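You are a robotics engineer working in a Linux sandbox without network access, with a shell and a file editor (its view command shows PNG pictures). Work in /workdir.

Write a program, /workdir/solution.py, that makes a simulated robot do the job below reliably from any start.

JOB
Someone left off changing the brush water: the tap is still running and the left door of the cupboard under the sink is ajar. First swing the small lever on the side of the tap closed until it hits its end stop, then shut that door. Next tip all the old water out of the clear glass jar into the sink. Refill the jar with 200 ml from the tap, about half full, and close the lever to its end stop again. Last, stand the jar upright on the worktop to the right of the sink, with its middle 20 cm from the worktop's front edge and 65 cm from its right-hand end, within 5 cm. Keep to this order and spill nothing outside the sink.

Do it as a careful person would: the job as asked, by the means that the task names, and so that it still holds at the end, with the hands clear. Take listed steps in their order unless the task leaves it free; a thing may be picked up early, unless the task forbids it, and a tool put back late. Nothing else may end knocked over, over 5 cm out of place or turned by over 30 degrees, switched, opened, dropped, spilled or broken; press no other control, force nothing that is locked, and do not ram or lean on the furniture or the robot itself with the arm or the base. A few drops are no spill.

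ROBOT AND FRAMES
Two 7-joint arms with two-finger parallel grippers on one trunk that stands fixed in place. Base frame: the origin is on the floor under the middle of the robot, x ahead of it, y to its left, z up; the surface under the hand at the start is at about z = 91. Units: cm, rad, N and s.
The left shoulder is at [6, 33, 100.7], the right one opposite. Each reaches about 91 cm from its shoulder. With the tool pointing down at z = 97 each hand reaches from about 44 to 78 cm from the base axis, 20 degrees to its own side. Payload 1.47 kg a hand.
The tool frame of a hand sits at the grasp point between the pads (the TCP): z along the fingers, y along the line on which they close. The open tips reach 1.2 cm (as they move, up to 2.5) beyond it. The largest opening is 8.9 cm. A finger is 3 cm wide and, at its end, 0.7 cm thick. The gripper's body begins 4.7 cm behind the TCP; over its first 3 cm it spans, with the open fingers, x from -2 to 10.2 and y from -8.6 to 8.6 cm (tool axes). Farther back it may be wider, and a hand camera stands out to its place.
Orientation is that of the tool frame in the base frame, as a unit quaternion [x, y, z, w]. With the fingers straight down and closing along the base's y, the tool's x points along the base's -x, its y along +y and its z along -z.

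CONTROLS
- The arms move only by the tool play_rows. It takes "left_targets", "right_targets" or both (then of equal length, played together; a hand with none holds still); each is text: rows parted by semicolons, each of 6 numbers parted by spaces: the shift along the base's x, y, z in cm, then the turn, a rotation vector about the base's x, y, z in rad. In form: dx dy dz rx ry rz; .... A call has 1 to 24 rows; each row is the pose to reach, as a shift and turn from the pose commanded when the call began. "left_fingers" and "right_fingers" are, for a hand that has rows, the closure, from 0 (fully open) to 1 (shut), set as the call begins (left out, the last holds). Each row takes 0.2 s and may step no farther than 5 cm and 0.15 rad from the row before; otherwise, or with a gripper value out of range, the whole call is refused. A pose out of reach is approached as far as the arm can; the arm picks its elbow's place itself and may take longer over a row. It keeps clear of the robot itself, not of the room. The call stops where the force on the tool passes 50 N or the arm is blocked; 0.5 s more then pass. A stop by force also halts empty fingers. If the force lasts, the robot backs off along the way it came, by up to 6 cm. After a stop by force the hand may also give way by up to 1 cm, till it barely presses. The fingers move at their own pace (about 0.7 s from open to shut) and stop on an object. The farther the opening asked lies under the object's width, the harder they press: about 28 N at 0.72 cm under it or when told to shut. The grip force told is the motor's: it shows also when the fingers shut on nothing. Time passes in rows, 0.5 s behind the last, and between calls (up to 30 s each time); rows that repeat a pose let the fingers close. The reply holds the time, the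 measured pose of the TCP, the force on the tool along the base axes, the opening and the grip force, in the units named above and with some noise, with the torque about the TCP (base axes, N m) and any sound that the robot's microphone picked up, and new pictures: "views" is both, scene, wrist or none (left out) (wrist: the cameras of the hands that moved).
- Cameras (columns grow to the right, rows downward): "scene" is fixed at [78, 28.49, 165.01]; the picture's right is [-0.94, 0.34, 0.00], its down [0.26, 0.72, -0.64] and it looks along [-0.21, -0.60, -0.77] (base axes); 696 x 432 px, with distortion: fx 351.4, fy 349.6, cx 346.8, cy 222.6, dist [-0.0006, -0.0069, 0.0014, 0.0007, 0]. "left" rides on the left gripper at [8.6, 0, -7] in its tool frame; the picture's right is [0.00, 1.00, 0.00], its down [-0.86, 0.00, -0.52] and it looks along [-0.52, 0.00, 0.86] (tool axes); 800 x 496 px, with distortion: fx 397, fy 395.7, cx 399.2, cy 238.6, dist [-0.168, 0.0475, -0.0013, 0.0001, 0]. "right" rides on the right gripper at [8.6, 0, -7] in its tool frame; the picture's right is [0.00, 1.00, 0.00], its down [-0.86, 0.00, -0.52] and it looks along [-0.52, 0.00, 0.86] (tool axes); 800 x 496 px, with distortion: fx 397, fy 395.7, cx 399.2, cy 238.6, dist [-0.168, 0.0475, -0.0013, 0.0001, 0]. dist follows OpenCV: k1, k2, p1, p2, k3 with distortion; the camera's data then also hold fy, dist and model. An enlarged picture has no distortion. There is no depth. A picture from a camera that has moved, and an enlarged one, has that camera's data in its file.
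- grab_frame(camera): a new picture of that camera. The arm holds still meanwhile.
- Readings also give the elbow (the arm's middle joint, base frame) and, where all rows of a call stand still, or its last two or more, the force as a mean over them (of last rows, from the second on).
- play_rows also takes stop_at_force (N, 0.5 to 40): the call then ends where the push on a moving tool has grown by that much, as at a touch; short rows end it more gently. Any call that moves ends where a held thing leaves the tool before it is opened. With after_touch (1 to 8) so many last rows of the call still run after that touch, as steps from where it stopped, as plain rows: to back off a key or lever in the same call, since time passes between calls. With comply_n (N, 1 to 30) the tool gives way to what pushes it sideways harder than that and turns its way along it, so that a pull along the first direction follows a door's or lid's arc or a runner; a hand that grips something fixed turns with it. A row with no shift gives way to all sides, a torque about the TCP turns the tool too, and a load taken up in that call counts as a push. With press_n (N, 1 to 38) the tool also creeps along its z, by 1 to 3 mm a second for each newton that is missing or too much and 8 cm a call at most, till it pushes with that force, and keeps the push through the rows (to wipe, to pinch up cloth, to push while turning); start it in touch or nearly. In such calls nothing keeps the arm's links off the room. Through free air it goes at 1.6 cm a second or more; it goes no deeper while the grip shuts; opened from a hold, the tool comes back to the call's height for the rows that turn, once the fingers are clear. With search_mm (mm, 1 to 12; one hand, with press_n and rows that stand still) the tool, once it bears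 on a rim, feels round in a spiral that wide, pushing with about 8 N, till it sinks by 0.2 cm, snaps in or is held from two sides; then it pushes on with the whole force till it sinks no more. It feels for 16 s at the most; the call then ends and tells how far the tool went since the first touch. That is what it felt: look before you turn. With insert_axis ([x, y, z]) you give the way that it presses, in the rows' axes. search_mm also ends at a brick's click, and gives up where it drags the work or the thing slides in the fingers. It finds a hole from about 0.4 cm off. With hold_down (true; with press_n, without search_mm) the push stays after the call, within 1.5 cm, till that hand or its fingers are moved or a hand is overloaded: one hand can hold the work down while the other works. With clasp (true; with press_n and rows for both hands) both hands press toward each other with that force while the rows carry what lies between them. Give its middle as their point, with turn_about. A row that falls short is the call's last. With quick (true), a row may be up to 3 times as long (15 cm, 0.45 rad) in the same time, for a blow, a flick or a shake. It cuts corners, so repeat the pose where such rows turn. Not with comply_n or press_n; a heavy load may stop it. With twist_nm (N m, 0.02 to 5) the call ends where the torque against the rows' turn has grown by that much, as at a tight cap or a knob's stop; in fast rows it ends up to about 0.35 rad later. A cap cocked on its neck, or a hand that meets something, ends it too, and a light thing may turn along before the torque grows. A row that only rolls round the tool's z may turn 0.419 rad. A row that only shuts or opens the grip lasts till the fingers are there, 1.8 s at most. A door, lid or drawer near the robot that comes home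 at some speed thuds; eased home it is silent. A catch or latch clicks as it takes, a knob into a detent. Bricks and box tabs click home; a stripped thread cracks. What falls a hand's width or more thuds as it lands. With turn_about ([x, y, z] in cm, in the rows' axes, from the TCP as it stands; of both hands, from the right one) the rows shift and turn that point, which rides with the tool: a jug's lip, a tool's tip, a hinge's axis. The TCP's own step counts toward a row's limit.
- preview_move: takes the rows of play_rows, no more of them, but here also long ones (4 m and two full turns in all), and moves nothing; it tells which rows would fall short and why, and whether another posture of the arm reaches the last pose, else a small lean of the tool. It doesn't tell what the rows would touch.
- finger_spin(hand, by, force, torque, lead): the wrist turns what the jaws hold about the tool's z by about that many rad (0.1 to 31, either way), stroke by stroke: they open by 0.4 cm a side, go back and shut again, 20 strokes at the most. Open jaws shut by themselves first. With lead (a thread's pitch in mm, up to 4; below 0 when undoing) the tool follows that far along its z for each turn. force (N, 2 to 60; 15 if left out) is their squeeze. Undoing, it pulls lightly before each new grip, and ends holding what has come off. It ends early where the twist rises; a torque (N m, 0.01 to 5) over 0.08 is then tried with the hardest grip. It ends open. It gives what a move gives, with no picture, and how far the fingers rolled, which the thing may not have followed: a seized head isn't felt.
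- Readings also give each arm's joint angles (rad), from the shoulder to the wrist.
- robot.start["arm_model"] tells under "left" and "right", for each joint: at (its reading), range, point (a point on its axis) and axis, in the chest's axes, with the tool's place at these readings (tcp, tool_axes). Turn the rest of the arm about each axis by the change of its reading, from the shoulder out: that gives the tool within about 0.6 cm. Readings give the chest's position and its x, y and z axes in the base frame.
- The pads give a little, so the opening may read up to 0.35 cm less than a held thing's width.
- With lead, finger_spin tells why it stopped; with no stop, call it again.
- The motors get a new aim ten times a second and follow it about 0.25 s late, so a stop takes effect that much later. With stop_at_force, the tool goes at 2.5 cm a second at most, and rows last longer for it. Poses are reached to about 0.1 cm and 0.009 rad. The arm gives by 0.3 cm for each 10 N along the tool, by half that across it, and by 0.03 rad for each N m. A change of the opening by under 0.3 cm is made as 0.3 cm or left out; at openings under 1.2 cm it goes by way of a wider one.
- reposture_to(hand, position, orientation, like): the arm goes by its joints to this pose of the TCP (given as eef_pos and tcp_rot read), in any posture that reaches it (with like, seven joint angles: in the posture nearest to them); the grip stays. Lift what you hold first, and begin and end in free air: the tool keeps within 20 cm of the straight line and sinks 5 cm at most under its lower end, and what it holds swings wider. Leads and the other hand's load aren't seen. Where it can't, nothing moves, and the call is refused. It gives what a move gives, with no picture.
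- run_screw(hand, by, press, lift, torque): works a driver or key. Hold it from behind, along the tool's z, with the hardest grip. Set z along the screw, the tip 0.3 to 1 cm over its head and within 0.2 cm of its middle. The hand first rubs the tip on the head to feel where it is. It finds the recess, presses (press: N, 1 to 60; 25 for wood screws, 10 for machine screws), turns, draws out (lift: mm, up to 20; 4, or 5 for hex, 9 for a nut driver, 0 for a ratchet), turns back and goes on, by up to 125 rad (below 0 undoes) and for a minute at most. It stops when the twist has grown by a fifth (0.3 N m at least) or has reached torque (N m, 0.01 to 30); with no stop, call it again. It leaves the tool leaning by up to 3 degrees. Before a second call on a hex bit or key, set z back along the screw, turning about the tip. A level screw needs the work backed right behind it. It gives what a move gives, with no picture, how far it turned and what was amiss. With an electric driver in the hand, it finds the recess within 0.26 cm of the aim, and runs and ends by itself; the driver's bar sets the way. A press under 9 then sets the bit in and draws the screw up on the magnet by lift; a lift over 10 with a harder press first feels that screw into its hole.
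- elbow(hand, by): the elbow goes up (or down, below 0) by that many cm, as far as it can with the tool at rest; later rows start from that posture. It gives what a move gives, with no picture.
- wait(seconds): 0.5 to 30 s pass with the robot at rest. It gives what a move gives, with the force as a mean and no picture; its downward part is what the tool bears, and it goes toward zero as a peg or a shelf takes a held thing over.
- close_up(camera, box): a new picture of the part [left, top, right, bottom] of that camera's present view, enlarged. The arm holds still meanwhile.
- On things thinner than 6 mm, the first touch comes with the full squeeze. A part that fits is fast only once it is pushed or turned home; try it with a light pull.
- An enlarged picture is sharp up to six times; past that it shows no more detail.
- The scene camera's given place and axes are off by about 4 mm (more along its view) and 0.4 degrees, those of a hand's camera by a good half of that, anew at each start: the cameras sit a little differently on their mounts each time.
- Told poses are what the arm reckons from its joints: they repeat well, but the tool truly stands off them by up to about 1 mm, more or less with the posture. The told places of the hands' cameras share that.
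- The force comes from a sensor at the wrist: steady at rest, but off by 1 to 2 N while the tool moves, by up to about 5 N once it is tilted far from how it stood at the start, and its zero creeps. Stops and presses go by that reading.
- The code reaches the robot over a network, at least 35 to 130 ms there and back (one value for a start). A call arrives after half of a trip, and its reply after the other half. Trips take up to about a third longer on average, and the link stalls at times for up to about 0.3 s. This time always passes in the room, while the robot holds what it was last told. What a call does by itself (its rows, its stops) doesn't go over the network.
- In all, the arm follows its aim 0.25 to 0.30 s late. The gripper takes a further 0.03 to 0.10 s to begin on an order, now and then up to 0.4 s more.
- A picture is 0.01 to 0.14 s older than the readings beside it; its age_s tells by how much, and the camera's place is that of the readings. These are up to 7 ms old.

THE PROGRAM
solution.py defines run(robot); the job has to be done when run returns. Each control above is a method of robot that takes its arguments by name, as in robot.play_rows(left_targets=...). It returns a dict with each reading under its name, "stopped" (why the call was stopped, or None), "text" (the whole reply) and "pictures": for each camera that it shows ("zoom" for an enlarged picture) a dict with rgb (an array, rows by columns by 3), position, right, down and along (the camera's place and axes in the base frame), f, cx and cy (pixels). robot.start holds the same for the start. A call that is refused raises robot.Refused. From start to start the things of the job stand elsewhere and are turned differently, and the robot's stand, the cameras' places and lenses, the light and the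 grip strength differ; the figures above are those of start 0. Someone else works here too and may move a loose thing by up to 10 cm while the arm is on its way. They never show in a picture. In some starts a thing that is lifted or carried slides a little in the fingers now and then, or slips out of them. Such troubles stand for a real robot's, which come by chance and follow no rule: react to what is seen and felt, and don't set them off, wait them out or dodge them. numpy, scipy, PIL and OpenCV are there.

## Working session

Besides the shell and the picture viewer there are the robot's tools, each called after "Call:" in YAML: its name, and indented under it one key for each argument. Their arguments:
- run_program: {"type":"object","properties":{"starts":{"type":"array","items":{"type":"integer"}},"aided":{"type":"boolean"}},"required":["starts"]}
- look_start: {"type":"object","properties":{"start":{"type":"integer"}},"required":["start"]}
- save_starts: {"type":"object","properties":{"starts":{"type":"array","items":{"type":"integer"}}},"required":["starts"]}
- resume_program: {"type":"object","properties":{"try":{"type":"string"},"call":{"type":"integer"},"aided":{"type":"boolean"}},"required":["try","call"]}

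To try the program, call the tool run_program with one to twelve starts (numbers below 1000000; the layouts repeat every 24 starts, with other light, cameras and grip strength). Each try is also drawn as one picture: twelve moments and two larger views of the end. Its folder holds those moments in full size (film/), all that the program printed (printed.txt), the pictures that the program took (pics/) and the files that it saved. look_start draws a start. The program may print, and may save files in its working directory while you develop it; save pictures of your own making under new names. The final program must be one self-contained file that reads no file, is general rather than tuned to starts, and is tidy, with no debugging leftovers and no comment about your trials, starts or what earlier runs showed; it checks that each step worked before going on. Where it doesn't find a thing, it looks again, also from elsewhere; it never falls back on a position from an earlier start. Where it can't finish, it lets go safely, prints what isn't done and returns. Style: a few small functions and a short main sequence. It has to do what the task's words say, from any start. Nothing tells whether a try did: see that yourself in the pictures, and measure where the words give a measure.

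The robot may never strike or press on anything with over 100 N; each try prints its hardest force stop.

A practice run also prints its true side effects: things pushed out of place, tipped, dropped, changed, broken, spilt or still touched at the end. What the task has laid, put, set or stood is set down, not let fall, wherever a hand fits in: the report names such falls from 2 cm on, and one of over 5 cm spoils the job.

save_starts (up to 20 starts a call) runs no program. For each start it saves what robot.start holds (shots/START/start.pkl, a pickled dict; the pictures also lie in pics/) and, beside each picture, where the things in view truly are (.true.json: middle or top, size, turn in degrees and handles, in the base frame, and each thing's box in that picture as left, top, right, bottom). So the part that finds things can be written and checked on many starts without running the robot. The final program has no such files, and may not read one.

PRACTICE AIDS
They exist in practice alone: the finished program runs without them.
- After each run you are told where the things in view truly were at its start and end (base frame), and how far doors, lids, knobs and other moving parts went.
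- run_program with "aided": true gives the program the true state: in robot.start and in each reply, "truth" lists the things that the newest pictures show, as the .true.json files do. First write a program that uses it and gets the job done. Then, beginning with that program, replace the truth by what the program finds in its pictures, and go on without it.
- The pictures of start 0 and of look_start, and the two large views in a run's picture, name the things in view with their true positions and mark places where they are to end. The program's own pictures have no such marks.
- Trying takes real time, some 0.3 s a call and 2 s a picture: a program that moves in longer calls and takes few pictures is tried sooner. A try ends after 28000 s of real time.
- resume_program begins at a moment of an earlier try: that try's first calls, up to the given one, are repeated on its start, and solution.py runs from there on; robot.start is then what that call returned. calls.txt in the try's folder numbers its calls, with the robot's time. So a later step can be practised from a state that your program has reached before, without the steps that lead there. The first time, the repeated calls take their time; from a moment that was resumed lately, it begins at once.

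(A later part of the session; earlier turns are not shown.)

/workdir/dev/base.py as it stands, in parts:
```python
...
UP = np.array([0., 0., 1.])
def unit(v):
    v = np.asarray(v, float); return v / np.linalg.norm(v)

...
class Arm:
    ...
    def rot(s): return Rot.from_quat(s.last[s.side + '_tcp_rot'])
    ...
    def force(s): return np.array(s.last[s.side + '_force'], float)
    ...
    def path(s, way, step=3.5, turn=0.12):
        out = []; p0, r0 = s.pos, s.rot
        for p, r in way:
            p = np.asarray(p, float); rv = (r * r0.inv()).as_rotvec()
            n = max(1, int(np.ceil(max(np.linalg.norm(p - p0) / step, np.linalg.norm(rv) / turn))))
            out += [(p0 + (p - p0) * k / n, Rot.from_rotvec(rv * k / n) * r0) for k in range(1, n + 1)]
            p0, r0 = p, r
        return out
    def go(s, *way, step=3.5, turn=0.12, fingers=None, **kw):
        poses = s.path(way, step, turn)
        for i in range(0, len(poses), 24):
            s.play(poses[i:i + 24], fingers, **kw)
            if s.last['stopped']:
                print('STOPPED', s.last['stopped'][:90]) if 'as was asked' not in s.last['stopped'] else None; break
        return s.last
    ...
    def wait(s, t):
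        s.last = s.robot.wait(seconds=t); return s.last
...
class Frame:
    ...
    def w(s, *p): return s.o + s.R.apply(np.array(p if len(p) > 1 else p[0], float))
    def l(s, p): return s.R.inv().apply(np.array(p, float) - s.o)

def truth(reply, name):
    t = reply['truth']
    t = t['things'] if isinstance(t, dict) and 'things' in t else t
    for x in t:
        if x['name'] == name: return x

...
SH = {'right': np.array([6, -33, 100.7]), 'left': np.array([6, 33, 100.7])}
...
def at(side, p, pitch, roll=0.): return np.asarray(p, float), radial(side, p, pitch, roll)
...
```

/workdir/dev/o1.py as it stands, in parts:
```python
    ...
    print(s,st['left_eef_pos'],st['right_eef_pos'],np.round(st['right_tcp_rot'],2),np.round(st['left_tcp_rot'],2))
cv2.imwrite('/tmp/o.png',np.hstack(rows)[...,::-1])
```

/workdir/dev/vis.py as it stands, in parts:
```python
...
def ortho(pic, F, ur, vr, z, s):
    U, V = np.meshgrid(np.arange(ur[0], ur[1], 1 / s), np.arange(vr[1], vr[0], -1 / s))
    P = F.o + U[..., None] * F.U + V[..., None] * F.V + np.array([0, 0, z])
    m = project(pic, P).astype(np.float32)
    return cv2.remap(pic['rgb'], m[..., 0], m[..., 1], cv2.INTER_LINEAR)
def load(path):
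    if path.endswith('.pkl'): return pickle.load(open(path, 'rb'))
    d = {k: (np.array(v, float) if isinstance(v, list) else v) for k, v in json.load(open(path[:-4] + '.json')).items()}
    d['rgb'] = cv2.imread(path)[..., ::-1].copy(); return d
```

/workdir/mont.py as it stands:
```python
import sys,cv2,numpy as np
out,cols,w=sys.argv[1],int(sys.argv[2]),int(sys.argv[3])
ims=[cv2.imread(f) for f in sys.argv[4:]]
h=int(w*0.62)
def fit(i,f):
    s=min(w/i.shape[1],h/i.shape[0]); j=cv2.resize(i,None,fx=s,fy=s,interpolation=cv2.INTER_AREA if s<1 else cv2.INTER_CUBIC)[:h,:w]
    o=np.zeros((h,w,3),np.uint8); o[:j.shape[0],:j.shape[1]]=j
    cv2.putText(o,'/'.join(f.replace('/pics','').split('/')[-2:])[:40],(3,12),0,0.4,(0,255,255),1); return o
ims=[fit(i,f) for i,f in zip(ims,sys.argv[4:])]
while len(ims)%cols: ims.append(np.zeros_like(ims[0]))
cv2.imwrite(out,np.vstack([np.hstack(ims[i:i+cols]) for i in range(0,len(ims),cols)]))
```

Call:
run_program:
  starts: [1,3,7,9,13,20]
  aided: true

```text
start 1: the program ran to its end; ended at 142 s after 91 calls; force stops 0; side effects: none; picture: runs/014_start1/film.png
truly, at the start (base frame, cm): tap lever middle [92.2, -51.1, 97.7], turned to 40.0 degrees (shut 0.0, open 40.0); left sink cupboard door middle [72.4, 8.5, 44.3], turned to 20.0 degrees (shut 0.0, open 94.0); rinse jar middle [34.6, -54.0, 96.2], turned -53.0 degrees; sink bowl middle [80.8, -31.3, 75.2], turned -135.0 degrees; right worktop top [32.8, -78.4, 91.0], turned -135.0 degrees; mug middle [22.6, -65.1, 95.7], turned -135.0 degrees; kitchen roll middle [64.4, -74.3, 102.5], turned 135.0 degrees
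truly, at the end (base frame, cm): tap lever middle [93.1, -52.0, 98.2], turned to 0.0 degrees (shut 0.0, open 40.0); left sink cupboard door middle [76.9, 2.7, 44.3], turned to -0.0 degrees (shut 0.0, open 94.0); rinse jar middle [44.4, -51.6, 96.2], turned -43.0 degrees; sink bowl middle [80.8, -31.3, 75.2], turned -135.0 degrees; right worktop top [32.8, -78.4, 91.0], turned -135.0 degrees; mug middle [22.6, -65.1, 95.7], turned -135.0 degrees; kitchen roll middle [64.4, -74.3, 102.5], turned 135.0 degrees; mug middle [12.7, -75.0, 95.7], turned -155.0 degrees; top drawer middle [24.3, -77.9, 78.7], slid to 0.0 (shut 0.0, open 47.5)
truly, parts that move: tap lever turns from 0 (shut) to 40 (open) degrees: 40 at the start, 0 to 40 on the way, 0 at the end; left sink cupboard door turns from 0 (shut) to 94 (open) degrees: 20 at the start, -0 to 20 on the way, -0 at the end; tap spout turns from 0 (shut) to 60 (open) degrees: 0 at the start, 0 to 0 on the way, -0 at the end; right sink cupboard door turns from 0 (shut) to 94 (open) degrees: 0 at the start, 0 to 0 on the way, 0 at the end; kettle lid turns from 0 (shut) to 82 (open) degrees: -0 at the start, -0 to -0 on the way, -0 at the end; kettle switch turns from 0 (shut) to 14 (open) degrees: 0 at the start, 0 to 0 on the way, 0 at the end; top drawer slides from 0 (shut) to 475 (open) mm: 0 at the start, 0 to 0 on the way, 0 at the end; second drawer slides from 0 (shut) to 475 (open) mm: 0 at the start, 0 to 0 on the way, 0 at the end
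jar0 (array([ 48.72, -16.62,  96.2 ]), 0)
grip 1.15 [ 0.3 -2.5  3.8]
[ 0.19 -0.15 -0.01] (0.0, 20.0)
(0.0, 20.0)
door [-13.77 -30.49  69.12] stopped in row 17 (left hand): the force on the tool changed by as much as was asked; the commanded pose now lies on the row's line, as far along as the tool got (0.0, -0.0)
jar1 (array([ 48.72, -16.62,  96.2 ]), 0)
jar2 (array([ 48.72, -16.62,  96.2 ]), 0)
jar3 (array([ 48.72, -16.62,  96.2 ]), 0) None
held0 7.53 (array([-1.7, -0. ,  2.4]), 1)
held1 7.53 (array([-1.7, -0. ,  2.4]), 0)
tipped 7.53 (array([-1.7, -0. ,  2.4]), 115)
held2 7.53 (array([-1.7, -0. ,  2.4]), 1)
held3 7.53 (array([-1.7,  0. ,  2.4]), 0)
down at [-0.06  4.43 82.19]
jar4 (array([-0.  ,  4.38, 79.2 ]), 0)
fill (22.2, 3.200000000000003, 1.2999999999999972) True
(0.0, -0.0)
jar5 (array([-0.  ,  4.38, 79.2 ]), 0)
held4 7.53 (array([-1.7,  0. ,  2.4]), 0)
held5 7.53 (array([-1.7, -0. ,  2.3]), 0)
held6 7.53 (array([-1.8, -0. ,  2.5]), 0)
jar6 (array([ 40.09, -11.38,  96.2 ]), 0)
{'w_old': np.float64(4.24), 'w_empty': np.float64(2.06), 'w_full': np.float64(3.93), 'w_end': np.float64(3.53)}

start 3: the program ran to its end; ended at 148 s after 91 calls; force stops 0; side effects: none; picture: runs/014_start3/film.png
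truly, at the start (base frame, cm): tap lever middle [85.1, -58.2, 97.7], turned to 40.0 degrees (shut 0.0, open 40.0); left sink cupboard door middle [65.3, 1.5, 44.3], turned to 20.0 degrees (shut 0.0, open 94.0); rinse jar middle [34.2, -45.5, 96.2], turned -2.0 degrees; sink bowl middle [73.7, -38.4, 75.2], turned -135.0 degrees; right worktop top [25.7, -85.5, 91.0], turned -135.0 degrees; mug middle [15.6, -72.1, 95.7], turned -135.0 degrees
truly, at the end (base frame, cm): tap lever middle [86.0, -59.1, 98.2], turned to -0.0 degrees (shut 0.0, open 40.0); left sink cupboard door middle [69.8, -4.4, 44.3], turned to -0.0 degrees (shut 0.0, open 94.0); rinse jar middle [67.7, -41.1, 79.2], turned 24.0 degrees; sink bowl middle [73.7, -38.4, 75.2], turned -135.0 degrees; right worktop top [25.7, -85.5, 91.0], turned -135.0 degrees; mug middle [15.6, -72.1, 95.7], turned -135.0 degrees; kitchen roll middle [57.3, -81.3, 102.5], turned 135.0 degrees; mug middle [5.7, -82.0, 95.7], turned -155.0 degrees; top drawer middle [17.3, -84.9, 78.7], slid to 0.0 (shut 0.0, open 47.5)
truly, parts that move: tap lever turns from 0 (shut) to 40 (open) degrees: 40 at the start, 0 to 40 on the way, -0 at the end; left sink cupboard door turns from 0 (shut) to 94 (open) degrees: 20 at the start, -0 to 20 on the way, -0 at the end; tap spout turns from 0 (shut) to 60 (open) degrees: 0 at the start, 0 to 0 on the way, 0 at the end; right sink cupboard door turns from 0 (shut) to 94 (open) degrees: 0 at the start, 0 to 0 on the way, 0 at the end; kettle lid turns from 0 (shut) to 82 (open) degrees: -0 at the start, -0 to -0 on the way, -0 at the end; kettle switch turns from 0 (shut) to 14 (open) degrees: 0 at the start, 0 to 0 on the way, 0 at the end; top drawer slides from 0 (shut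) to 475 (open) mm: 0 at the start, 0 to 0 on the way, 0 at the end
jar0 (array([ 32.95, -22.91,  96.2 ]), 0)
grip 1.15 [ 1.  -0.8  0.5]
[ 0.22 -0.35 -0.13] (0.0, 20.0)
(0.0, 20.0)
door [-14.11 -30.53  68.98] stopped in row 17 (left hand): the force on the tool changed by as much as was asked; the commanded pose now lies on the row's line, as far along as the tool got (0.0, -0.0)
jar1 (array([ 32.95, -22.91,  96.2 ]), 0)
jar2 (array([ 32.95, -22.91,  96.2 ]), 0)
jar3 (array([ 32.95, -22.91,  96.2 ]), 0) None
held0 7.39 (array([-1.7, -0. ,  2.4]), 0)
held1 7.39 (array([-1.7,  0. ,  2.4]), 0)
tipped 7.33 (array([-1.8,  0. ,  2.4]), 115)
held2 7.33 (array([-1.7,  0. ,  2.3]), 1)
held3 7.33 (array([-1.7, -0. ,  2.4]), 1)
down at [-0.01  4.31 82.2 ]
jar4 (array([ 0.  ,  4.24, 79.2 ]), 0)
fill (21.8, 4.8999999999999915, 1.4000000000000057) True
(-0.0, -0.0)
jar5 (array([ 0.  ,  4.24, 79.2 ]), 0)
held4 7.33 (array([-1.7, -0. ,  2.4]), 0)
STOPPED stopped in row 10 (right hand): the held thing left the tool; the commanded pose is now th
held5 0.0 (array([-5.8, -0.2, 12.5]), 0)
held6 0.0 (array([ -2.2, -32.7,  24.9]), 0)
jar6 (array([ 6.15, -2.33, 79.2 ]), 0)
{'w_old': np.float64(4.1), 'w_empty': np.float64(1.81), 'w_full': np.float64(4.21), 'w_end': np.float64(0.39)}

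start 7: the program ran to its end; ended at 145 s after 91 calls; force stops 0; side effects: none; picture: runs/014_start7/film.png
truly, at the start (base frame, cm): tap lever middle [88.7, -54.7, 97.7], turned to 40.0 degrees (shut 0.0, open 40.0); left sink cupboard door middle [68.9, 5.0, 44.3], turned to 20.0 degrees (shut 0.0, open 94.0); rinse jar middle [33.9, -49.4, 96.2], turned 24.0 degrees; sink bowl middle [77.3, -34.8, 75.2], turned -135.0 degrees; right worktop top [29.2, -81.9, 91.0], turned -135.0 degrees
truly, at the end (base frame, cm): tap lever middle [89.5, -55.6, 98.2], turned to 0.1 degrees (shut 0.0, open 40.0); left sink cupboard door middle [73.3, -0.9, 44.3], turned to -0.0 degrees (shut 0.0, open 94.0); rinse jar middle [40.9, -54.9, 96.2], turned 19.0 degrees; sink bowl middle [77.3, -34.8, 75.2], turned -135.0 degrees; right worktop top [29.2, -81.9, 91.0], turned -135.0 degrees; mug middle [19.1, -68.6, 95.7], turned -135.0 degrees; kitchen roll middle [60.8, -77.8, 102.5], turned 135.0 degrees; mug middle [9.2, -78.5, 95.7], turned -155.0 degrees; top drawer middle [20.8, -81.4, 78.7], slid to 0.0 (shut 0.0, open 47.5)
truly, parts that move: tap lever turns from 0 (shut) to 40 (open) degrees: 40 at the start, -0 to 40 on the way, 0.1 at the end; left sink cupboard door turns from 0 (shut) to 94 (open) degrees: 20 at the start, -0 to 20 on the way, -0 at the end; tap spout turns from 0 (shut) to 60 (open) degrees: 0 at the start, 0 to 0 on the way, 0 at the end; right sink cupboard door turns from 0 (shut) to 94 (open) degrees: 0 at the start, 0 to 0 on the way, 0 at the end; kettle lid turns from 0 (shut) to 82 (open) degrees: -0 at the start, -0 to -0 on the way, -0 at the end; kettle switch turns from 0 (shut) to 14 (open) degrees: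 0 at the start, 0 to 0 on the way, 0 at the end; top drawer slides from 0 (shut) to 475 (open) mm: 0 at the start, 0 to 0 on the way, 0 at the end
jar0 (array([ 41.01, -20.36,  96.2 ]), 0)
grip 1.17 [-0.4 -2.4  1.3]
[ 0.34 -0.14  0.02] (-0.0, 20.0)
(0.0, 20.0)
door [-13.94 -30.56  68.98] stopped in row 16 (left hand): the force on the tool changed by as much as was asked; the commanded pose now lies on the row's line, as far along as the tool got (0.0, -0.0)
jar1 (array([ 41.01, -20.36,  96.2 ]), 0)
jar2 (array([ 41.01, -20.36,  96.2 ]), 0)
jar3 (array([ 41.01, -20.36,  96.2 ]), 0) None
held0 7.41 (array([-1.7, -0. ,  2.5]), 1)
held1 7.41 (array([-1.7, -0. ,  2.5]), 0)
tipped 7.41 (array([-1.6,  0. ,  2.4]), 115)
held2 7.32 (array([-2. , -0.1,  2.9]), 1)
held3 7.32 (array([-2. , -0.1,  2.9]), 0)
down at [-0.06  4.31 82.7 ]
jar4 (array([-0.14,  4.24, 79.2 ]), 0)
fill (22.0, 4.5, 1.4000000000000057) True
(0.1, -0.0)
jar5 (array([-0.14,  4.24, 79.2 ]), 0)
held4 7.32 (array([-1.8, -0.1,  2.4]), 1)
held5 7.32 (array([-2. , -0.1,  2.8]), 1)
held6 7.32 (array([-2.4, -0.1,  3.3]), 2)
jar6 (array([ 39.95, -11.53,  96.2 ]), 0)
{'w_old': np.float64(4.0), 'w_empty': np.float64(2.07), 'w_full': np.float64(4.09), 'w_end': np.float64(4.28)}

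start 9: the program ran to its end; ended at 148 s after 91 calls; force stops 0; side effects: none; picture: runs/014_start9/film.png
truly, at the start (base frame, cm): tap lever middle [85.1, -58.2, 97.7], turned to 40.0 degrees (shut 0.0, open 40.0); left sink cupboard door middle [65.3, 1.5, 44.3], turned to 20.0 degrees (shut 0.0, open 94.0); rinse jar middle [36.9, -58.0, 96.2], turned 82.0 degrees; sink bowl middle [73.7, -38.4, 75.2], turned -135.0 degrees; right worktop top [25.7, -85.5, 91.0], turned -135.0 degrees
truly, at the end (base frame, cm): tap lever middle [86.0, -59.1, 98.2], turned to 0.0 degrees (shut 0.0, open 40.0); left sink cupboard door middle [69.8, -4.4, 44.3], turned to -0.0 degrees (shut 0.0, open 94.0); rinse jar middle [68.1, -38.6, 79.2], turned 138.0 degrees; sink bowl middle [73.7, -38.4, 75.2], turned -135.0 degrees; right worktop top [25.7, -85.5, 91.0], turned -135.0 degrees; mug middle [15.6, -72.1, 95.7], turned -135.0 degrees; kitchen roll middle [57.3, -81.3, 102.5], turned 135.0 degrees; mug middle [5.7, -82.0, 95.7], turned -155.0 degrees; top drawer middle [17.3, -84.9, 78.7], slid to 0.0 (shut 0.0, open 47.5)
truly, parts that move: tap lever turns from 0 (shut) to 40 (open) degrees: 40 at the start, 0 to 40 on the way, 0 at the end; left sink cupboard door turns from 0 (shut) to 94 (open) degrees: 20 at the start, -0 to 20 on the way, -0 at the end; tap spout turns from 0 (shut) to 60 (open) degrees: 0 at the start, 0 to 0 on the way, 0 at the end; right sink cupboard door turns from 0 (shut) to 94 (open) degrees: 0 at the start, 0 to 0 on the way, 0 at the end; kettle lid turns from 0 (shut) to 82 (open) degrees: -0 at the start, -0 to -0 on the way, -0 at the end; kettle switch turns from 0 (shut) to 14 (open) degrees: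 0 at the start, 0 to 0 on the way, 0 at the end; top drawer slides from 0 (shut) to 475 (open) mm: 0 at the start, 0 to 0 on the way, 0 at the end
jar0 (array([ 39.88, -12.16,  96.2 ]), 0)
grip 1.15 [-0.5 -2.   2. ]
[ 0.18 -0.32 -0.04] (0.0, 20.0)
(0.0, 20.0)
door [-14.19 -30.51  69.03] stopped in row 17 (left hand): the force on the tool changed by as much as was asked; the commanded pose now lies on the row's line, as far along as the tool got (0.0, -0.0)
jar1 (array([ 39.88, -12.16,  96.2 ]), 0)
jar2 (array([ 39.88, -12.16,  96.2 ]), 0)
jar3 (array([ 39.88, -12.16,  96.2 ]), 0) None
held0 7.49 (array([-1.7, -0. ,  2.4]), 0)
held1 7.49 (array([-1.8, -0. ,  2.5]), 1)
tipped 7.42 (array([-1.8,  0. ,  2.5]), 115)
held2 7.42 (array([-1.8,  0. ,  2.6]), 1)
held3 7.42 (array([-1.8,  0. ,  2.6]), 1)
down at [-0.01  4.39 82.37]
jar4 (array([ 0.  ,  4.38, 79.2 ]), 0)
fill (21.1, 3.6999999999999886, 1.6000000000000085) True
(0.0, -0.0)
jar5 (array([ 0.  ,  4.38, 79.2 ]), 0)
held4 7.42 (array([-1.7, -0.1,  2.4]), 0)
STOPPED stopped in row 11 (right hand): the held thing left the tool; the commanded pose is now th
held5 0.0 (array([-6.3, -3.1, 14. ]), 0)
held6 0.0 (array([ -3.2, -34.9,  24.2]), 0)
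jar6 (array([ 4.1 , -3.82, 79.2 ]), 0)
{'w_old': np.float64(3.84), 'w_empty': np.float64(1.77), 'w_full': np.float64(4.0), 'w_end': np.float64(-0.42)}

start 13: the program ran to its end; ended at 138 s after 91 calls; force stops 0; side effects: none; picture: runs/014_start13/film.png
truly, at the start (base frame, cm): tap lever middle [85.1, -58.2, 97.7], turned to 40.0 degrees (shut 0.0, open 40.0); left sink cupboard door middle [65.3, 1.5, 44.3], turned to 20.0 degrees (shut 0.0, open 94.0); rinse jar middle [43.3, -54.2, 96.2], turned -53.0 degrees; sink bowl middle [73.7, -38.4, 75.2], turned -135.0 degrees; right worktop top [25.7, -85.5, 91.0], turned -135.0 degrees; mug middle [15.6, -72.1, 95.7], turned -135.0 degrees
truly, at the end (base frame, cm): tap lever middle [86.0, -59.1, 98.2], turned to 0.2 degrees (shut 0.0, open 40.0); left sink cupboard door middle [69.8, -4.4, 44.3], turned to -0.0 degrees (shut 0.0, open 94.0); rinse jar middle [37.3, -58.5, 96.2], turned -65.0 degrees; sink bowl middle [73.7, -38.4, 75.2], turned -135.0 degrees; right worktop top [25.7, -85.5, 91.0], turned -135.0 degrees; mug middle [15.6, -72.1, 95.7], turned -135.0 degrees; kitchen roll middle [57.3, -81.3, 102.5], turned 135.0 degrees; mug middle [5.7, -82.0, 95.7], turned -155.0 degrees; top drawer middle [17.3, -84.9, 78.7], slid to 0.0 (shut 0.0, open 47.5)
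truly, parts that move: tap lever turns from 0 (shut) to 40 (open) degrees: 40 at the start, 0.1 to 40 on the way, 0.2 at the end; left sink cupboard door turns from 0 (shut) to 94 (open) degrees: 20 at the start, -0 to 20 on the way, -0 at the end; tap spout turns from 0 (shut) to 60 (open) degrees: 0 at the start, 0 to 0 on the way, -0 at the end; right sink cupboard door turns from 0 (shut) to 94 (open) degrees: 0 at the start, 0 to 0 on the way, 0 at the end; kettle lid turns from 0 (shut) to 82 (open) degrees: -0 at the start, -0 to -0 on the way, -0 at the end; kettle switch turns from 0 (shut) to 14 (open) degrees: 0 at the start, 0 to 0 on the way, 0 at the end; top drawer slides from 0 (shut) to 475 (open) mm: 0 at the start, 0 to 0 on the way, 0 at the end
jar0 (array([ 32.67, -10.32,  96.2 ]), 0)
grip 1.15 [ 0.8 -0.6  2.6]
[ 0.18 -0.34 -0.06] (0.1, 20.0)
(0.1, 20.0)
door [-14.08 -30.57  68.97] stopped in row 17 (left hand): the force on the tool changed by as much as was asked; the commanded pose now lies on the row's line, as far along as the tool got (0.1, -0.0)
jar1 (array([ 32.67, -10.32,  96.2 ]), 0)
jar2 (array([ 32.67, -10.32,  96.2 ]), 0)
jar3 (array([ 32.67, -10.32,  96.2 ]), 0) None
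held0 7.34 (array([-1.7,  0. ,  2.5]), 0)
held1 7.34 (array([-1.7,  0. ,  2.5]), 0)
tipped 7.34 (array([-1.8,  0.1,  2.6]), 115)
held2 7.34 (array([-1.7,  0. ,  2.6]), 1)
held3 7.34 (array([-1.7, -0.1,  2.6]), 0)
down at [-0.06  4.36 82.3 ]
jar4 (array([-0.07,  4.45, 79.2 ]), 0)
fill (21.9, 4.3999999999999915, 1.4000000000000057) True
(0.2, -0.0)
jar5 (array([-0.07,  4.45, 79.2 ]), 0)
held4 7.34 (array([-1.8,  0. ,  2.4]), 0)
held5 7.34 (array([-1.8,  0. ,  2.4]), 0)
held6 7.34 (array([-1.8, -0. ,  2.3]), 0)
jar6 (array([ 39.95, -11.53,  96.2 ]), 0)
{'w_old': np.float64(3.72), 'w_empty': np.float64(1.68), 'w_full': np.float64(3.57), 'w_end': np.float64(3.96)}

start 20: the program ran to its end; ended at 148 s after 91 calls; force stops 0; side effects: none; picture: runs/014_start20/film.png
truly, at the start (base frame, cm): tap lever middle [85.1, -58.2, 97.7], turned to 40.0 degrees (shut 0.0, open 40.0); left sink cupboard door middle [65.3, 1.5, 44.3], turned to 20.0 degrees (shut 0.0, open 94.0); rinse jar middle [40.2, -59.0, 96.2], turned -103.0 degrees; sink bowl middle [73.7, -38.4, 75.2], turned -135.0 degrees; right worktop top [25.7, -85.5, 91.0], turned -135.0 degrees; mug middle [15.6, -72.1, 95.7], turned -135.0 degrees
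truly, at the end (base frame, cm): tap lever middle [86.0, -59.1, 98.2], turned to -0.0 degrees (shut 0.0, open 40.0); left sink cupboard door middle [69.8, -4.4, 44.3], turned to -0.0 degrees (shut 0.0, open 94.0); rinse jar middle [37.4, -58.6, 96.2], turned -104.0 degrees; sink bowl middle [73.7, -38.4, 75.2], turned -135.0 degrees; right worktop top [25.7, -85.5, 91.0], turned -135.0 degrees; mug middle [15.6, -72.1, 95.7], turned -135.0 degrees; kitchen roll middle [57.3, -81.3, 102.5], turned 135.0 degrees; top drawer middle [17.3, -84.9, 78.7], slid to 0.0 (shut 0.0, open 47.5)
truly, parts that move: tap lever turns from 0 (shut) to 40 (open) degrees: 40 at the start, -0 to 40 on the way, -0 at the end; left sink cupboard door turns from 0 (shut) to 94 (open) degrees: 20 at the start, -0 to 20 on the way, -0 at the end; tap spout turns from 0 (shut) to 60 (open) degrees: 0 at the start, 0 to 0 on the way, 0 at the end; right sink cupboard door turns from 0 (shut) to 94 (open) degrees: 0 at the start, 0 to 0 on the way, 0 at the end; kettle lid turns from 0 (shut) to 82 (open) degrees: -0 at the start, -0 to -0 on the way, -0 at the end; kettle switch turns from 0 (shut) to 14 (open) degrees: 0 at the start, 0 to 0 on the way, 0 at the end; top drawer slides from 0 (shut) to 475 (open) mm: 0 at the start, 0 to 0 on the way, 0 at the end
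jar0 (array([38.25, -9.12, 96.2 ]), 0)
grip 1.15 [-0.3  0.2  3.2]
[ 0.18 -0.35  0.02] (-0.0, 20.0)
(0.0, 20.0)
door [-14.18 -30.55  68.98] stopped in row 17 (left hand): the force on the tool changed by as much as was asked; the commanded pose now lies on the row's line, as far along as the tool got (0.0, -0.0)
jar1 (array([38.25, -9.12, 96.2 ]), 0)
jar2 (array([38.25, -9.12, 96.2 ]), 0)
jar3 (array([38.25, -9.12, 96.2 ]), 0) None
held0 7.52 (array([-1.7,  0.1,  2.5]), 0)
held1 7.52 (array([-1.6, -0. ,  2.5]), 0)
tipped 7.52 (array([-1.6, -0. ,  2.4]), 115)
held2 7.52 (array([-1.7,  0. ,  2.5]), 0)
held3 7.52 (array([-1.7,  0. ,  2.5]), 0)
down at [ 0.08  4.42 82.23]
jar4 (array([ 0.07,  4.45, 79.2 ]), 0)
fill (22.2, 4.1000000000000085, 2.1999999999999886) True
(-0.0, -0.0)
jar5 (array([ 0.07,  4.45, 79.2 ]), 0)
held4 7.52 (array([-1.6, -0. ,  2.4]), 0)
held5 7.52 (array([-1.7,  0. ,  2.5]), 0)
held6 7.52 (array([-1.7, -0. ,  2.4]), 0)
jar6 (array([ 39.95, -11.38,  96.2 ]), 0)
{'w_old': np.float64(3.94), 'w_empty': np.float64(2.01), 'w_full': np.float64(4.25), 'w_end': np.float64(4.03)}
```

```bash
cd /workdir && python3 mont.py /tmp/m1.png 3 660 runs/014_start3/my_held4.png runs/014_start3/my_held5.png runs/014_start7/my_held6.png runs/014_start9/my_held4.png runs/014_start9/my_held5.png runs/014_start7/my_held2.png; grep -n "left the tool" runs/014_start3/calls.txt runs/014_start9/calls.txt | cut -c1-400; sed -n 76,84p runs/014_start3/calls.txt | cut -c1-260; ls runs/014_start3/film runs/014_start3/pics | head -30
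```

```text
76 127.8 s grab_frame
77 129.3 s play_rows
78 130.5 s play_rows
79 132.1 s wait
80 132.2 s grab_frame
81 134.7 s play_rows
82 134.8 s grab_frame
83 139.0 s play_rows
84 139.1 s grab_frame
runs/014_start3/film:
00_0s.png
01_12s.png
02_22s.png
03_42s.png
04_49s.png
05_61s.png
06_77s.png
07_92s.png
08_103s.png
09_117s.png
10_135s.png
11_148s.png

runs/014_start3/pics:
000_left.json
000_left.png
000_right.json
000_right.png
000_scene.json
000_scene.png
002_right.json
002_right.png
005_right.json
005_right.png
007_right.json
007_right.png
011_right.json
011_right.png
018_scene.json
```

View /tmp/m1.png

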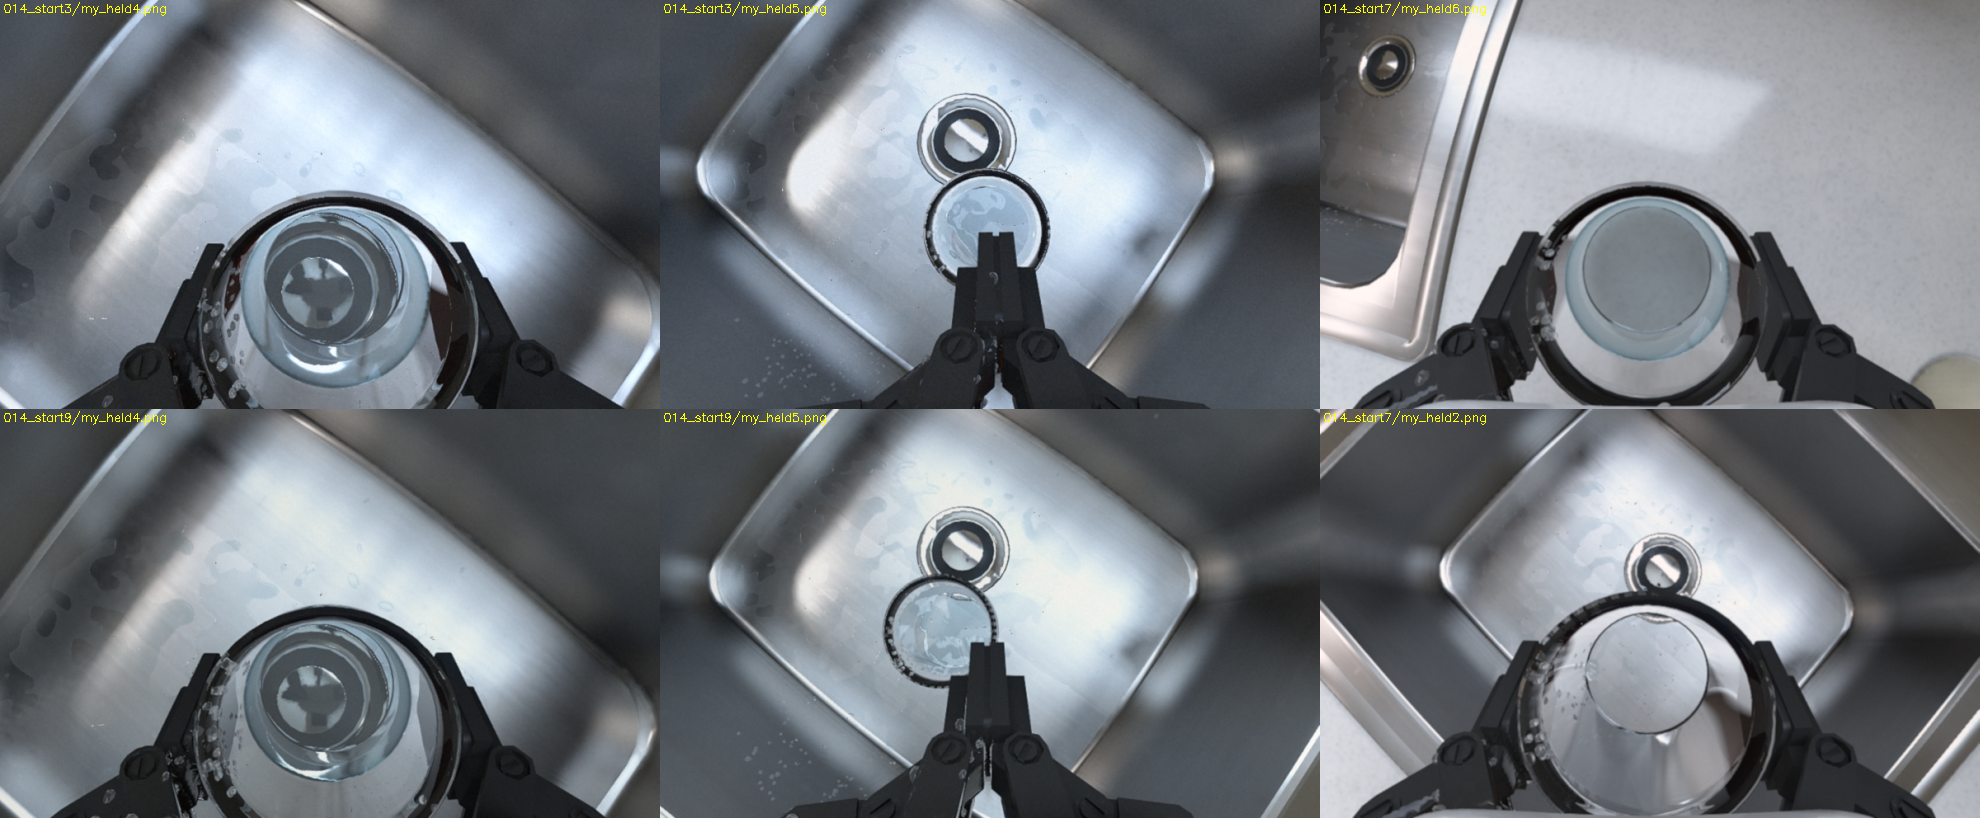

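```bash
cd /workdir && cat > dev/e12.py <<'E'
def run(robot):
    R = Arm(robot, 'right'); R.wait(0.5); F = Frame(73.7, -38.4, -135)
    S = F.w(0, 4.3, 74 + 10.5 - H); back = unit((SH['right'] - S) * [1, 1, 0])
    for p in R.path([at('right', S + 8 * back + 3 * UP, G), at('right', F.w(11, -6, 101.2), G)], step=2):
        R.go(p, step=1)
        t = truth(robot.grab_frame(camera='right'), 'rinse jar')
        print(R.last['time'], F.l(R.pos).round(1), R.gap, R.last['right_grasp_force'], R.force.round(1), R.rot.inv().apply(t['centre'] - R.pos).round(1), t['tilt'])
        if R.last['stopped']: print(R.last['text'][:600]); break
E
cat dev/base.py dev/e12.py > solution.py
```

```text
(no output)
```

Call:
resume_program:
  try: "runs/014_start3"
  call: 80
  aided: true

```text
start 3: the program ran to its end; ended at 150 s after 29 calls; force stops 0; side effects: rinse jar is still touched; picture: runs/015_start3/film.png
truly, at the start (base frame, cm): tap lever middle [85.1, -58.2, 97.7], turned to 40.0 degrees (shut 0.0, open 40.0); left sink cupboard door middle [65.3, 1.5, 44.3], turned to 20.0 degrees (shut 0.0, open 94.0); rinse jar middle [34.2, -45.5, 96.2], turned -2.0 degrees; sink bowl middle [73.7, -38.4, 75.2], turned -135.0 degrees; right worktop top [25.7, -85.5, 91.0], turned -135.0 degrees; mug middle [15.6, -72.1, 95.7], turned -135.0 degrees
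truly, at the end (base frame, cm): tap lever middle [86.0, -59.1, 98.2], turned to -0.0 degrees (shut 0.0, open 40.0); left sink cupboard door middle [69.8, -4.4, 44.3], turned to -0.0 degrees (shut 0.0, open 94.0); rinse jar middle [62.1, -42.0, 93.8], turned 16.0 degrees; sink bowl middle [73.7, -38.4, 75.2], turned -135.0 degrees; tap spout middle [84.7, -49.4, 118.2], turned to 0.0 degrees (shut 0.0, open 60.0); kitchen roll middle [57.3, -81.3, 102.5], turned 135.0 degrees; plug middle [103.2, -41.0, 92.6], turned -135.0 degrees
truly, parts that move: tap lever turns from 0 (shut) to 40 (open) degrees: 40 at the start, 0 to 40 on the way, -0 at the end; left sink cupboard door turns from 0 (shut) to 94 (open) degrees: 20 at the start, -0 to 20 on the way, -0 at the end; tap spout turns from 0 (shut) to 60 (open) degrees: 0 at the start, 0 to 0 on the way, 0 at the end; right sink cupboard door turns from 0 (shut) to 94 (open) degrees: 0 at the start, 0 to 0 on the way, 0 at the end; kettle lid turns from 0 (shut) to 82 (open) degrees: -0 at the start, -0 to -0 on the way, -0 at the end; kettle switch turns from 0 (shut) to 14 (open) degrees: 0 at the start, 0 to 0 on the way, 0 at the end
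134.3 [ 1.1  3.  83.9] 7.33 27.7 [ 0.2  0.  -4.7] [-1.7 -0.1  2.5] 0
135.4 [ 2.   1.7 84.3] 7.33 27.9 [ 0.1  0.  -5. ] [-1.7  0.   2.6] 0
136.7 [ 2.9  0.5 84.4] 7.33 28.0 [-0.1  0.4 -4.6] [-1.6 -0.1  2.5] 0
137.9 [ 3.9 -0.7 85.2] 7.3 27.5 [ 1.1 -0.1  2.3] [-3.2  0.   5.1] 0
139.0 [ 5.  -2.  85.2] 7.3 28.0 [0.6 0.2 2.7] [-3.1  0.   5.1] 0
140.2 [ 5.7 -2.6 86.6] 7.2 17.9 [ 0.   0.1 -2.1] [-3.8  0.   6.2] 0
141.5 [ 6.2 -2.8 88.8] 7.2 25.2 [ 0.1  0.2 -4.6] [-3.9 -0.   6.2] 1
142.7 [ 7.  -3.4 90.4] 7.2 24.9 [ 0.1  0.1 -4.5] [-3.9  0.   6.3] 1
144.0 [ 7.7 -3.6 92.4] 7.2 25.6 [ 0.1  0.1 -4.8] [-3.9 -0.   6.2] 1
145.3 [ 8.3 -4.3 94.1] 7.2 25.5 [ 0.   0.3 -4.8] [-3.9  0.   6.3] 1
146.5 [ 9.  -4.6 95.9] 7.2 24.9 [-0.3  0.6 -5.1] [-3.8  0.   6.2] 0
147.6 [ 9.6 -5.1 97.6] 7.2 25.2 [-0.2  0.1 -4.3] [-3.9 -0.   6.2] 1
148.8 [10.4 -5.5 99.5] 7.2 24.8 [-0.2 -0.1 -4.6] [-3.9  0.   6.2] 1
149.9 [ 11.   -6.  101.2] 7.2 25.4 [ 0.5  0.4 -4.6] [-3.9  0.   6.3] 1
```

```bash
cd /workdir
cd dev && cat > data.py <<'E'
import glob, os
from vis import *
RUNS = sorted(glob.glob('../runs/01[34]_start*'))
def shot(run, name):
    pic = pickle.load(open(f'{run}/{name}.cam', 'rb')); pic['rgb'] = cv2.imread(f'{run}/my_{name}.png')[..., ::-1].copy(); return pic
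def meta(run): return pickle.load(open(f'{run}/meta.pkl', 'rb'))
def frame(run): return Frame(*meta(run)['frame'])
def start(s): return pickle.load(open(f'../shots/{s}/start.pkl', 'rb'))
def start_frame(s):
    for c in ('scene', 'right', 'left'):
        d = json.load(open(f'../shots/{s}/pics/000_{c}.true.json')); d = d['things'] if isinstance(d, dict) else d
        for t in d:
            if t['name'] == 'sink bowl': return Frame(*t['centre'][:2], t['yaw'])
def sheet(ims, cols, out):
    ims = list(ims)
    while len(ims) % cols: ims.append(np.zeros_like(ims[0]))
    cv2.imwrite(out, np.vstack([np.hstack(ims[i:i + cols]) for i in range(0, len(ims), cols)])[..., ::-1])
E
cat > o2.py <<'E'
from data import *
ims=[]
for r in RUNS[2:]:
    F=frame(r); im=ortho(shot(r,'sink'),F,(-34,34),(-36,32),91,9)
    ims.append(im)
sheet(ims,3,'/tmp/o.png')
# mean profiles across edges
import matplotlib; matplotlib.use('Agg'); import matplotlib.pyplot as plt
fig,ax=plt.subplots(2,2,figsize=(16,9))
for r in RUNS:
    F=frame(r); p=shot(r,'sink'); s=20
    g=lambda ur,vr: np.log(ortho(p,F,ur,vr,91,s).mean(2)+10)
    a=g((-15,0),(-34,-16)).mean(1); ax[0,0].plot(np.arange(-16,-34,-1/s),a)
    a=g((-20,-10),(15,32)).mean(1); ax[0,1].plot(np.arange(32,15,-1/s),a)
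    a=g((-31,-20),(-14,5)).mean(0); ax[1,0].plot(np.arange(-31,-20,1/s),a)
    a=g((20,31),(0,15)).mean(0); ax[1,1].plot(np.arange(20,31,1/s),a)
for a in ax.flat: a.grid()
plt.tight_layout(); plt.savefig('/tmp/p.png')
E
python3 o2.py
```

```text
Traceback (most recent call last):
  File "/workdir/dev/o2.py", line 8, in <module>
    import matplotlib; matplotlib.use('Agg'); import matplotlib.pyplot as plt
    ^^^^^^^^^^^^^^^^^
ModuleNotFoundError: No module named 'matplotlib'
```

View /tmp/o.png

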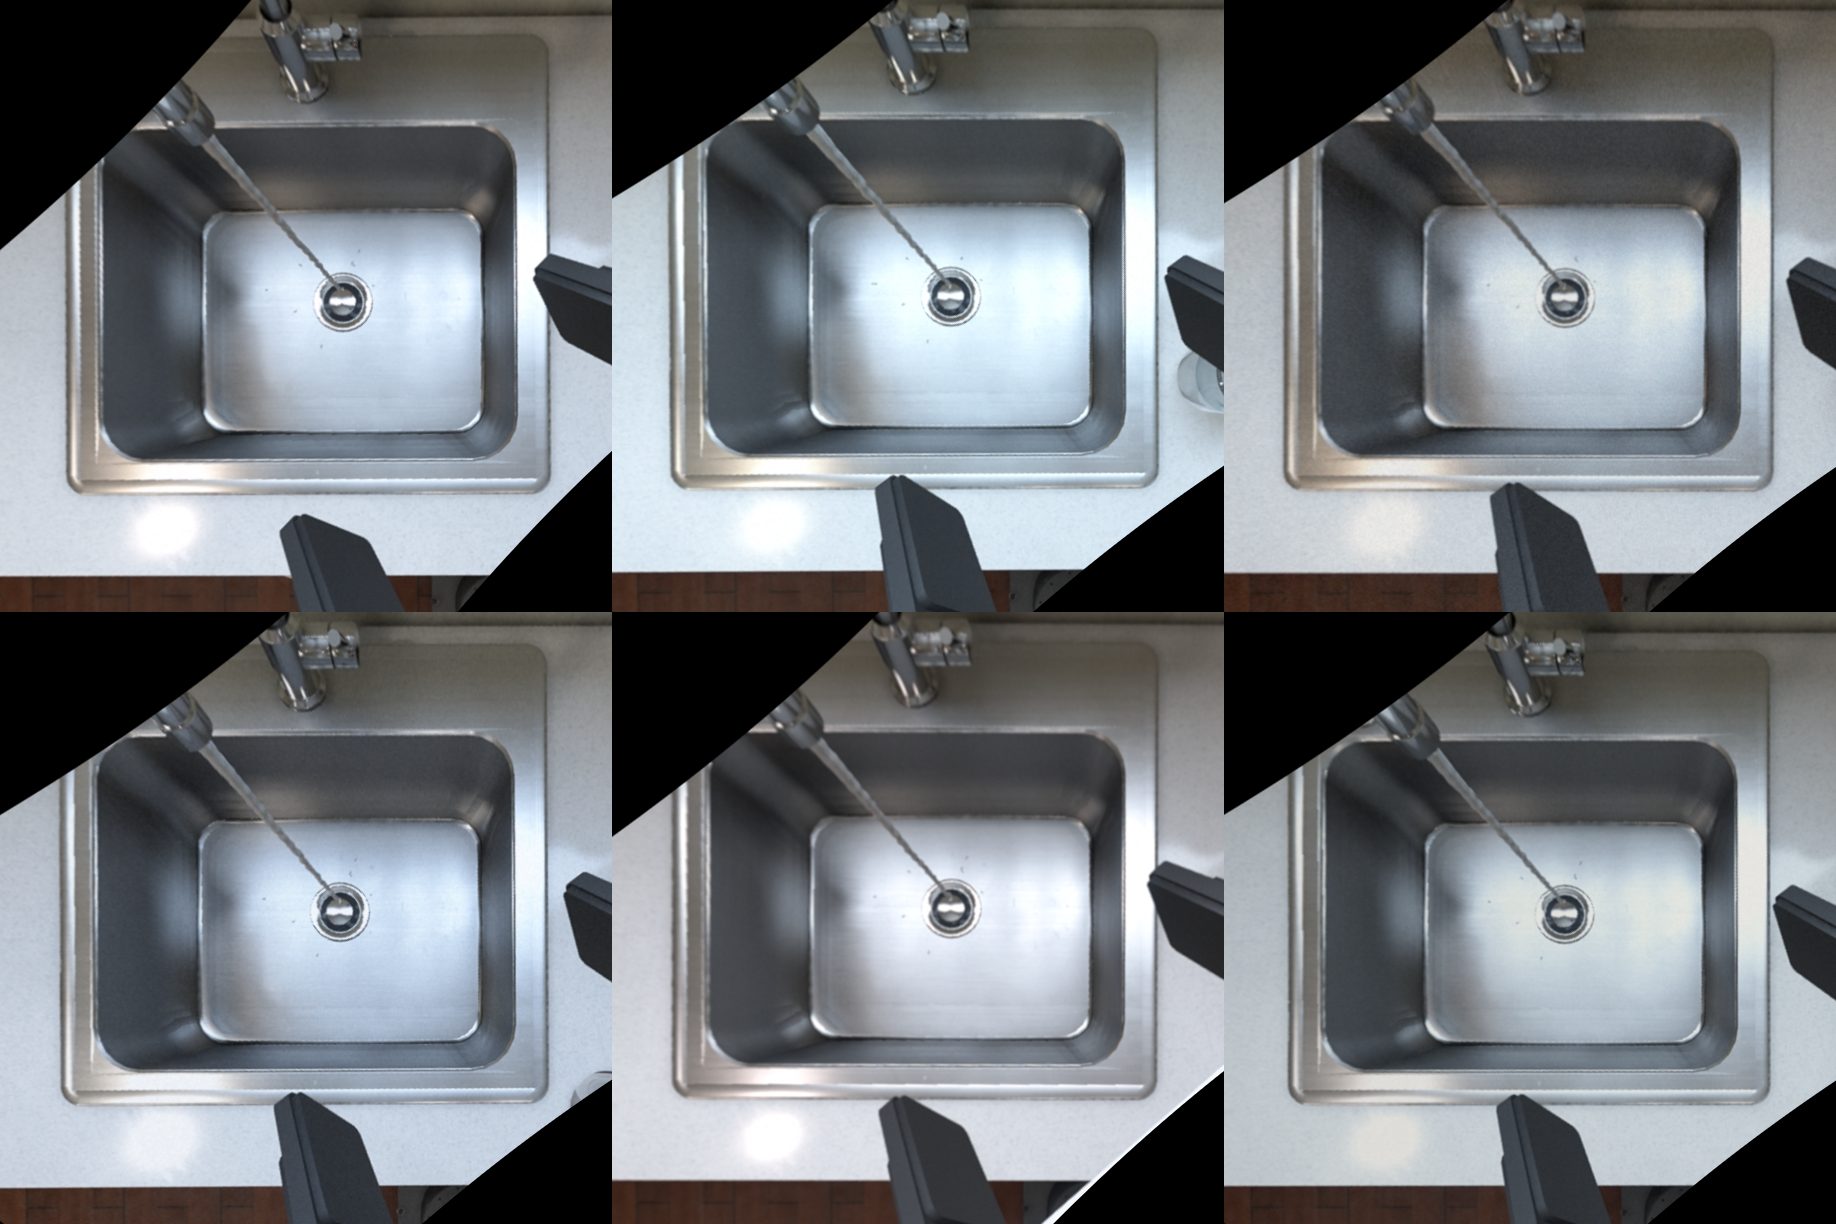

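View /tmp/p.png

```text
The path /tmp/p.png does not exist. Please provide a valid path.
```

```bash
cd /workdir/dev && cat > o3.py <<'E'
from data import *
ims=[]
for r in RUNS[2:6]:
  for n in ('survey2','hover_empty'):
    p=shot(r,n); im=p['rgb'][270:400,190:610]
    im=(255*(im/255.)**0.6).astype(np.uint8)
    ims.append(cv2.resize(im,None,fx=2.3,fy=2.3,interpolation=cv2.INTER_CUBIC))
  print(r,p['f'],p['fy'],p['cx'],p['cy'],p['dist'])
  m=meta(r)['survey2']; R=Rot.from_quat(m['quat']); p=shot(r,'survey2'); print(R.inv().apply(p['position']-m['pos']),R.inv().apply(p['along']),R.inv().apply(p['right']))
sheet(ims,2,'/tmp/o.png')
E
python3 o3.py
```

```text
../runs/014_start1 397.0 395.7 399.2 238.6 [-0.17  0.05 -0.    0.    0.  ]
[ 8.48  0.14 -6.86] [-0.52 -0.    0.86] [-0.  1.  0.]
../runs/014_start13 397.0 395.7 399.2 238.6 [-0.17  0.05 -0.    0.    0.  ]
[ 8.58  0.11 -7.  ] [-0.52 -0.    0.86] [-0.  1.  0.]
../runs/014_start20 397.0 395.7 399.2 238.6 [-0.17  0.05 -0.    0.    0.  ]
[ 8.67 -0.03 -6.85] [-0.52  0.    0.85] [0. 1. 0.]
../runs/014_start3 397.0 395.7 399.2 238.6 [-0.17  0.05 -0.    0.    0.  ]
[ 8.52 -0.1  -7.  ] [-0.52  0.    0.86] [ 0.  1. -0.]
```

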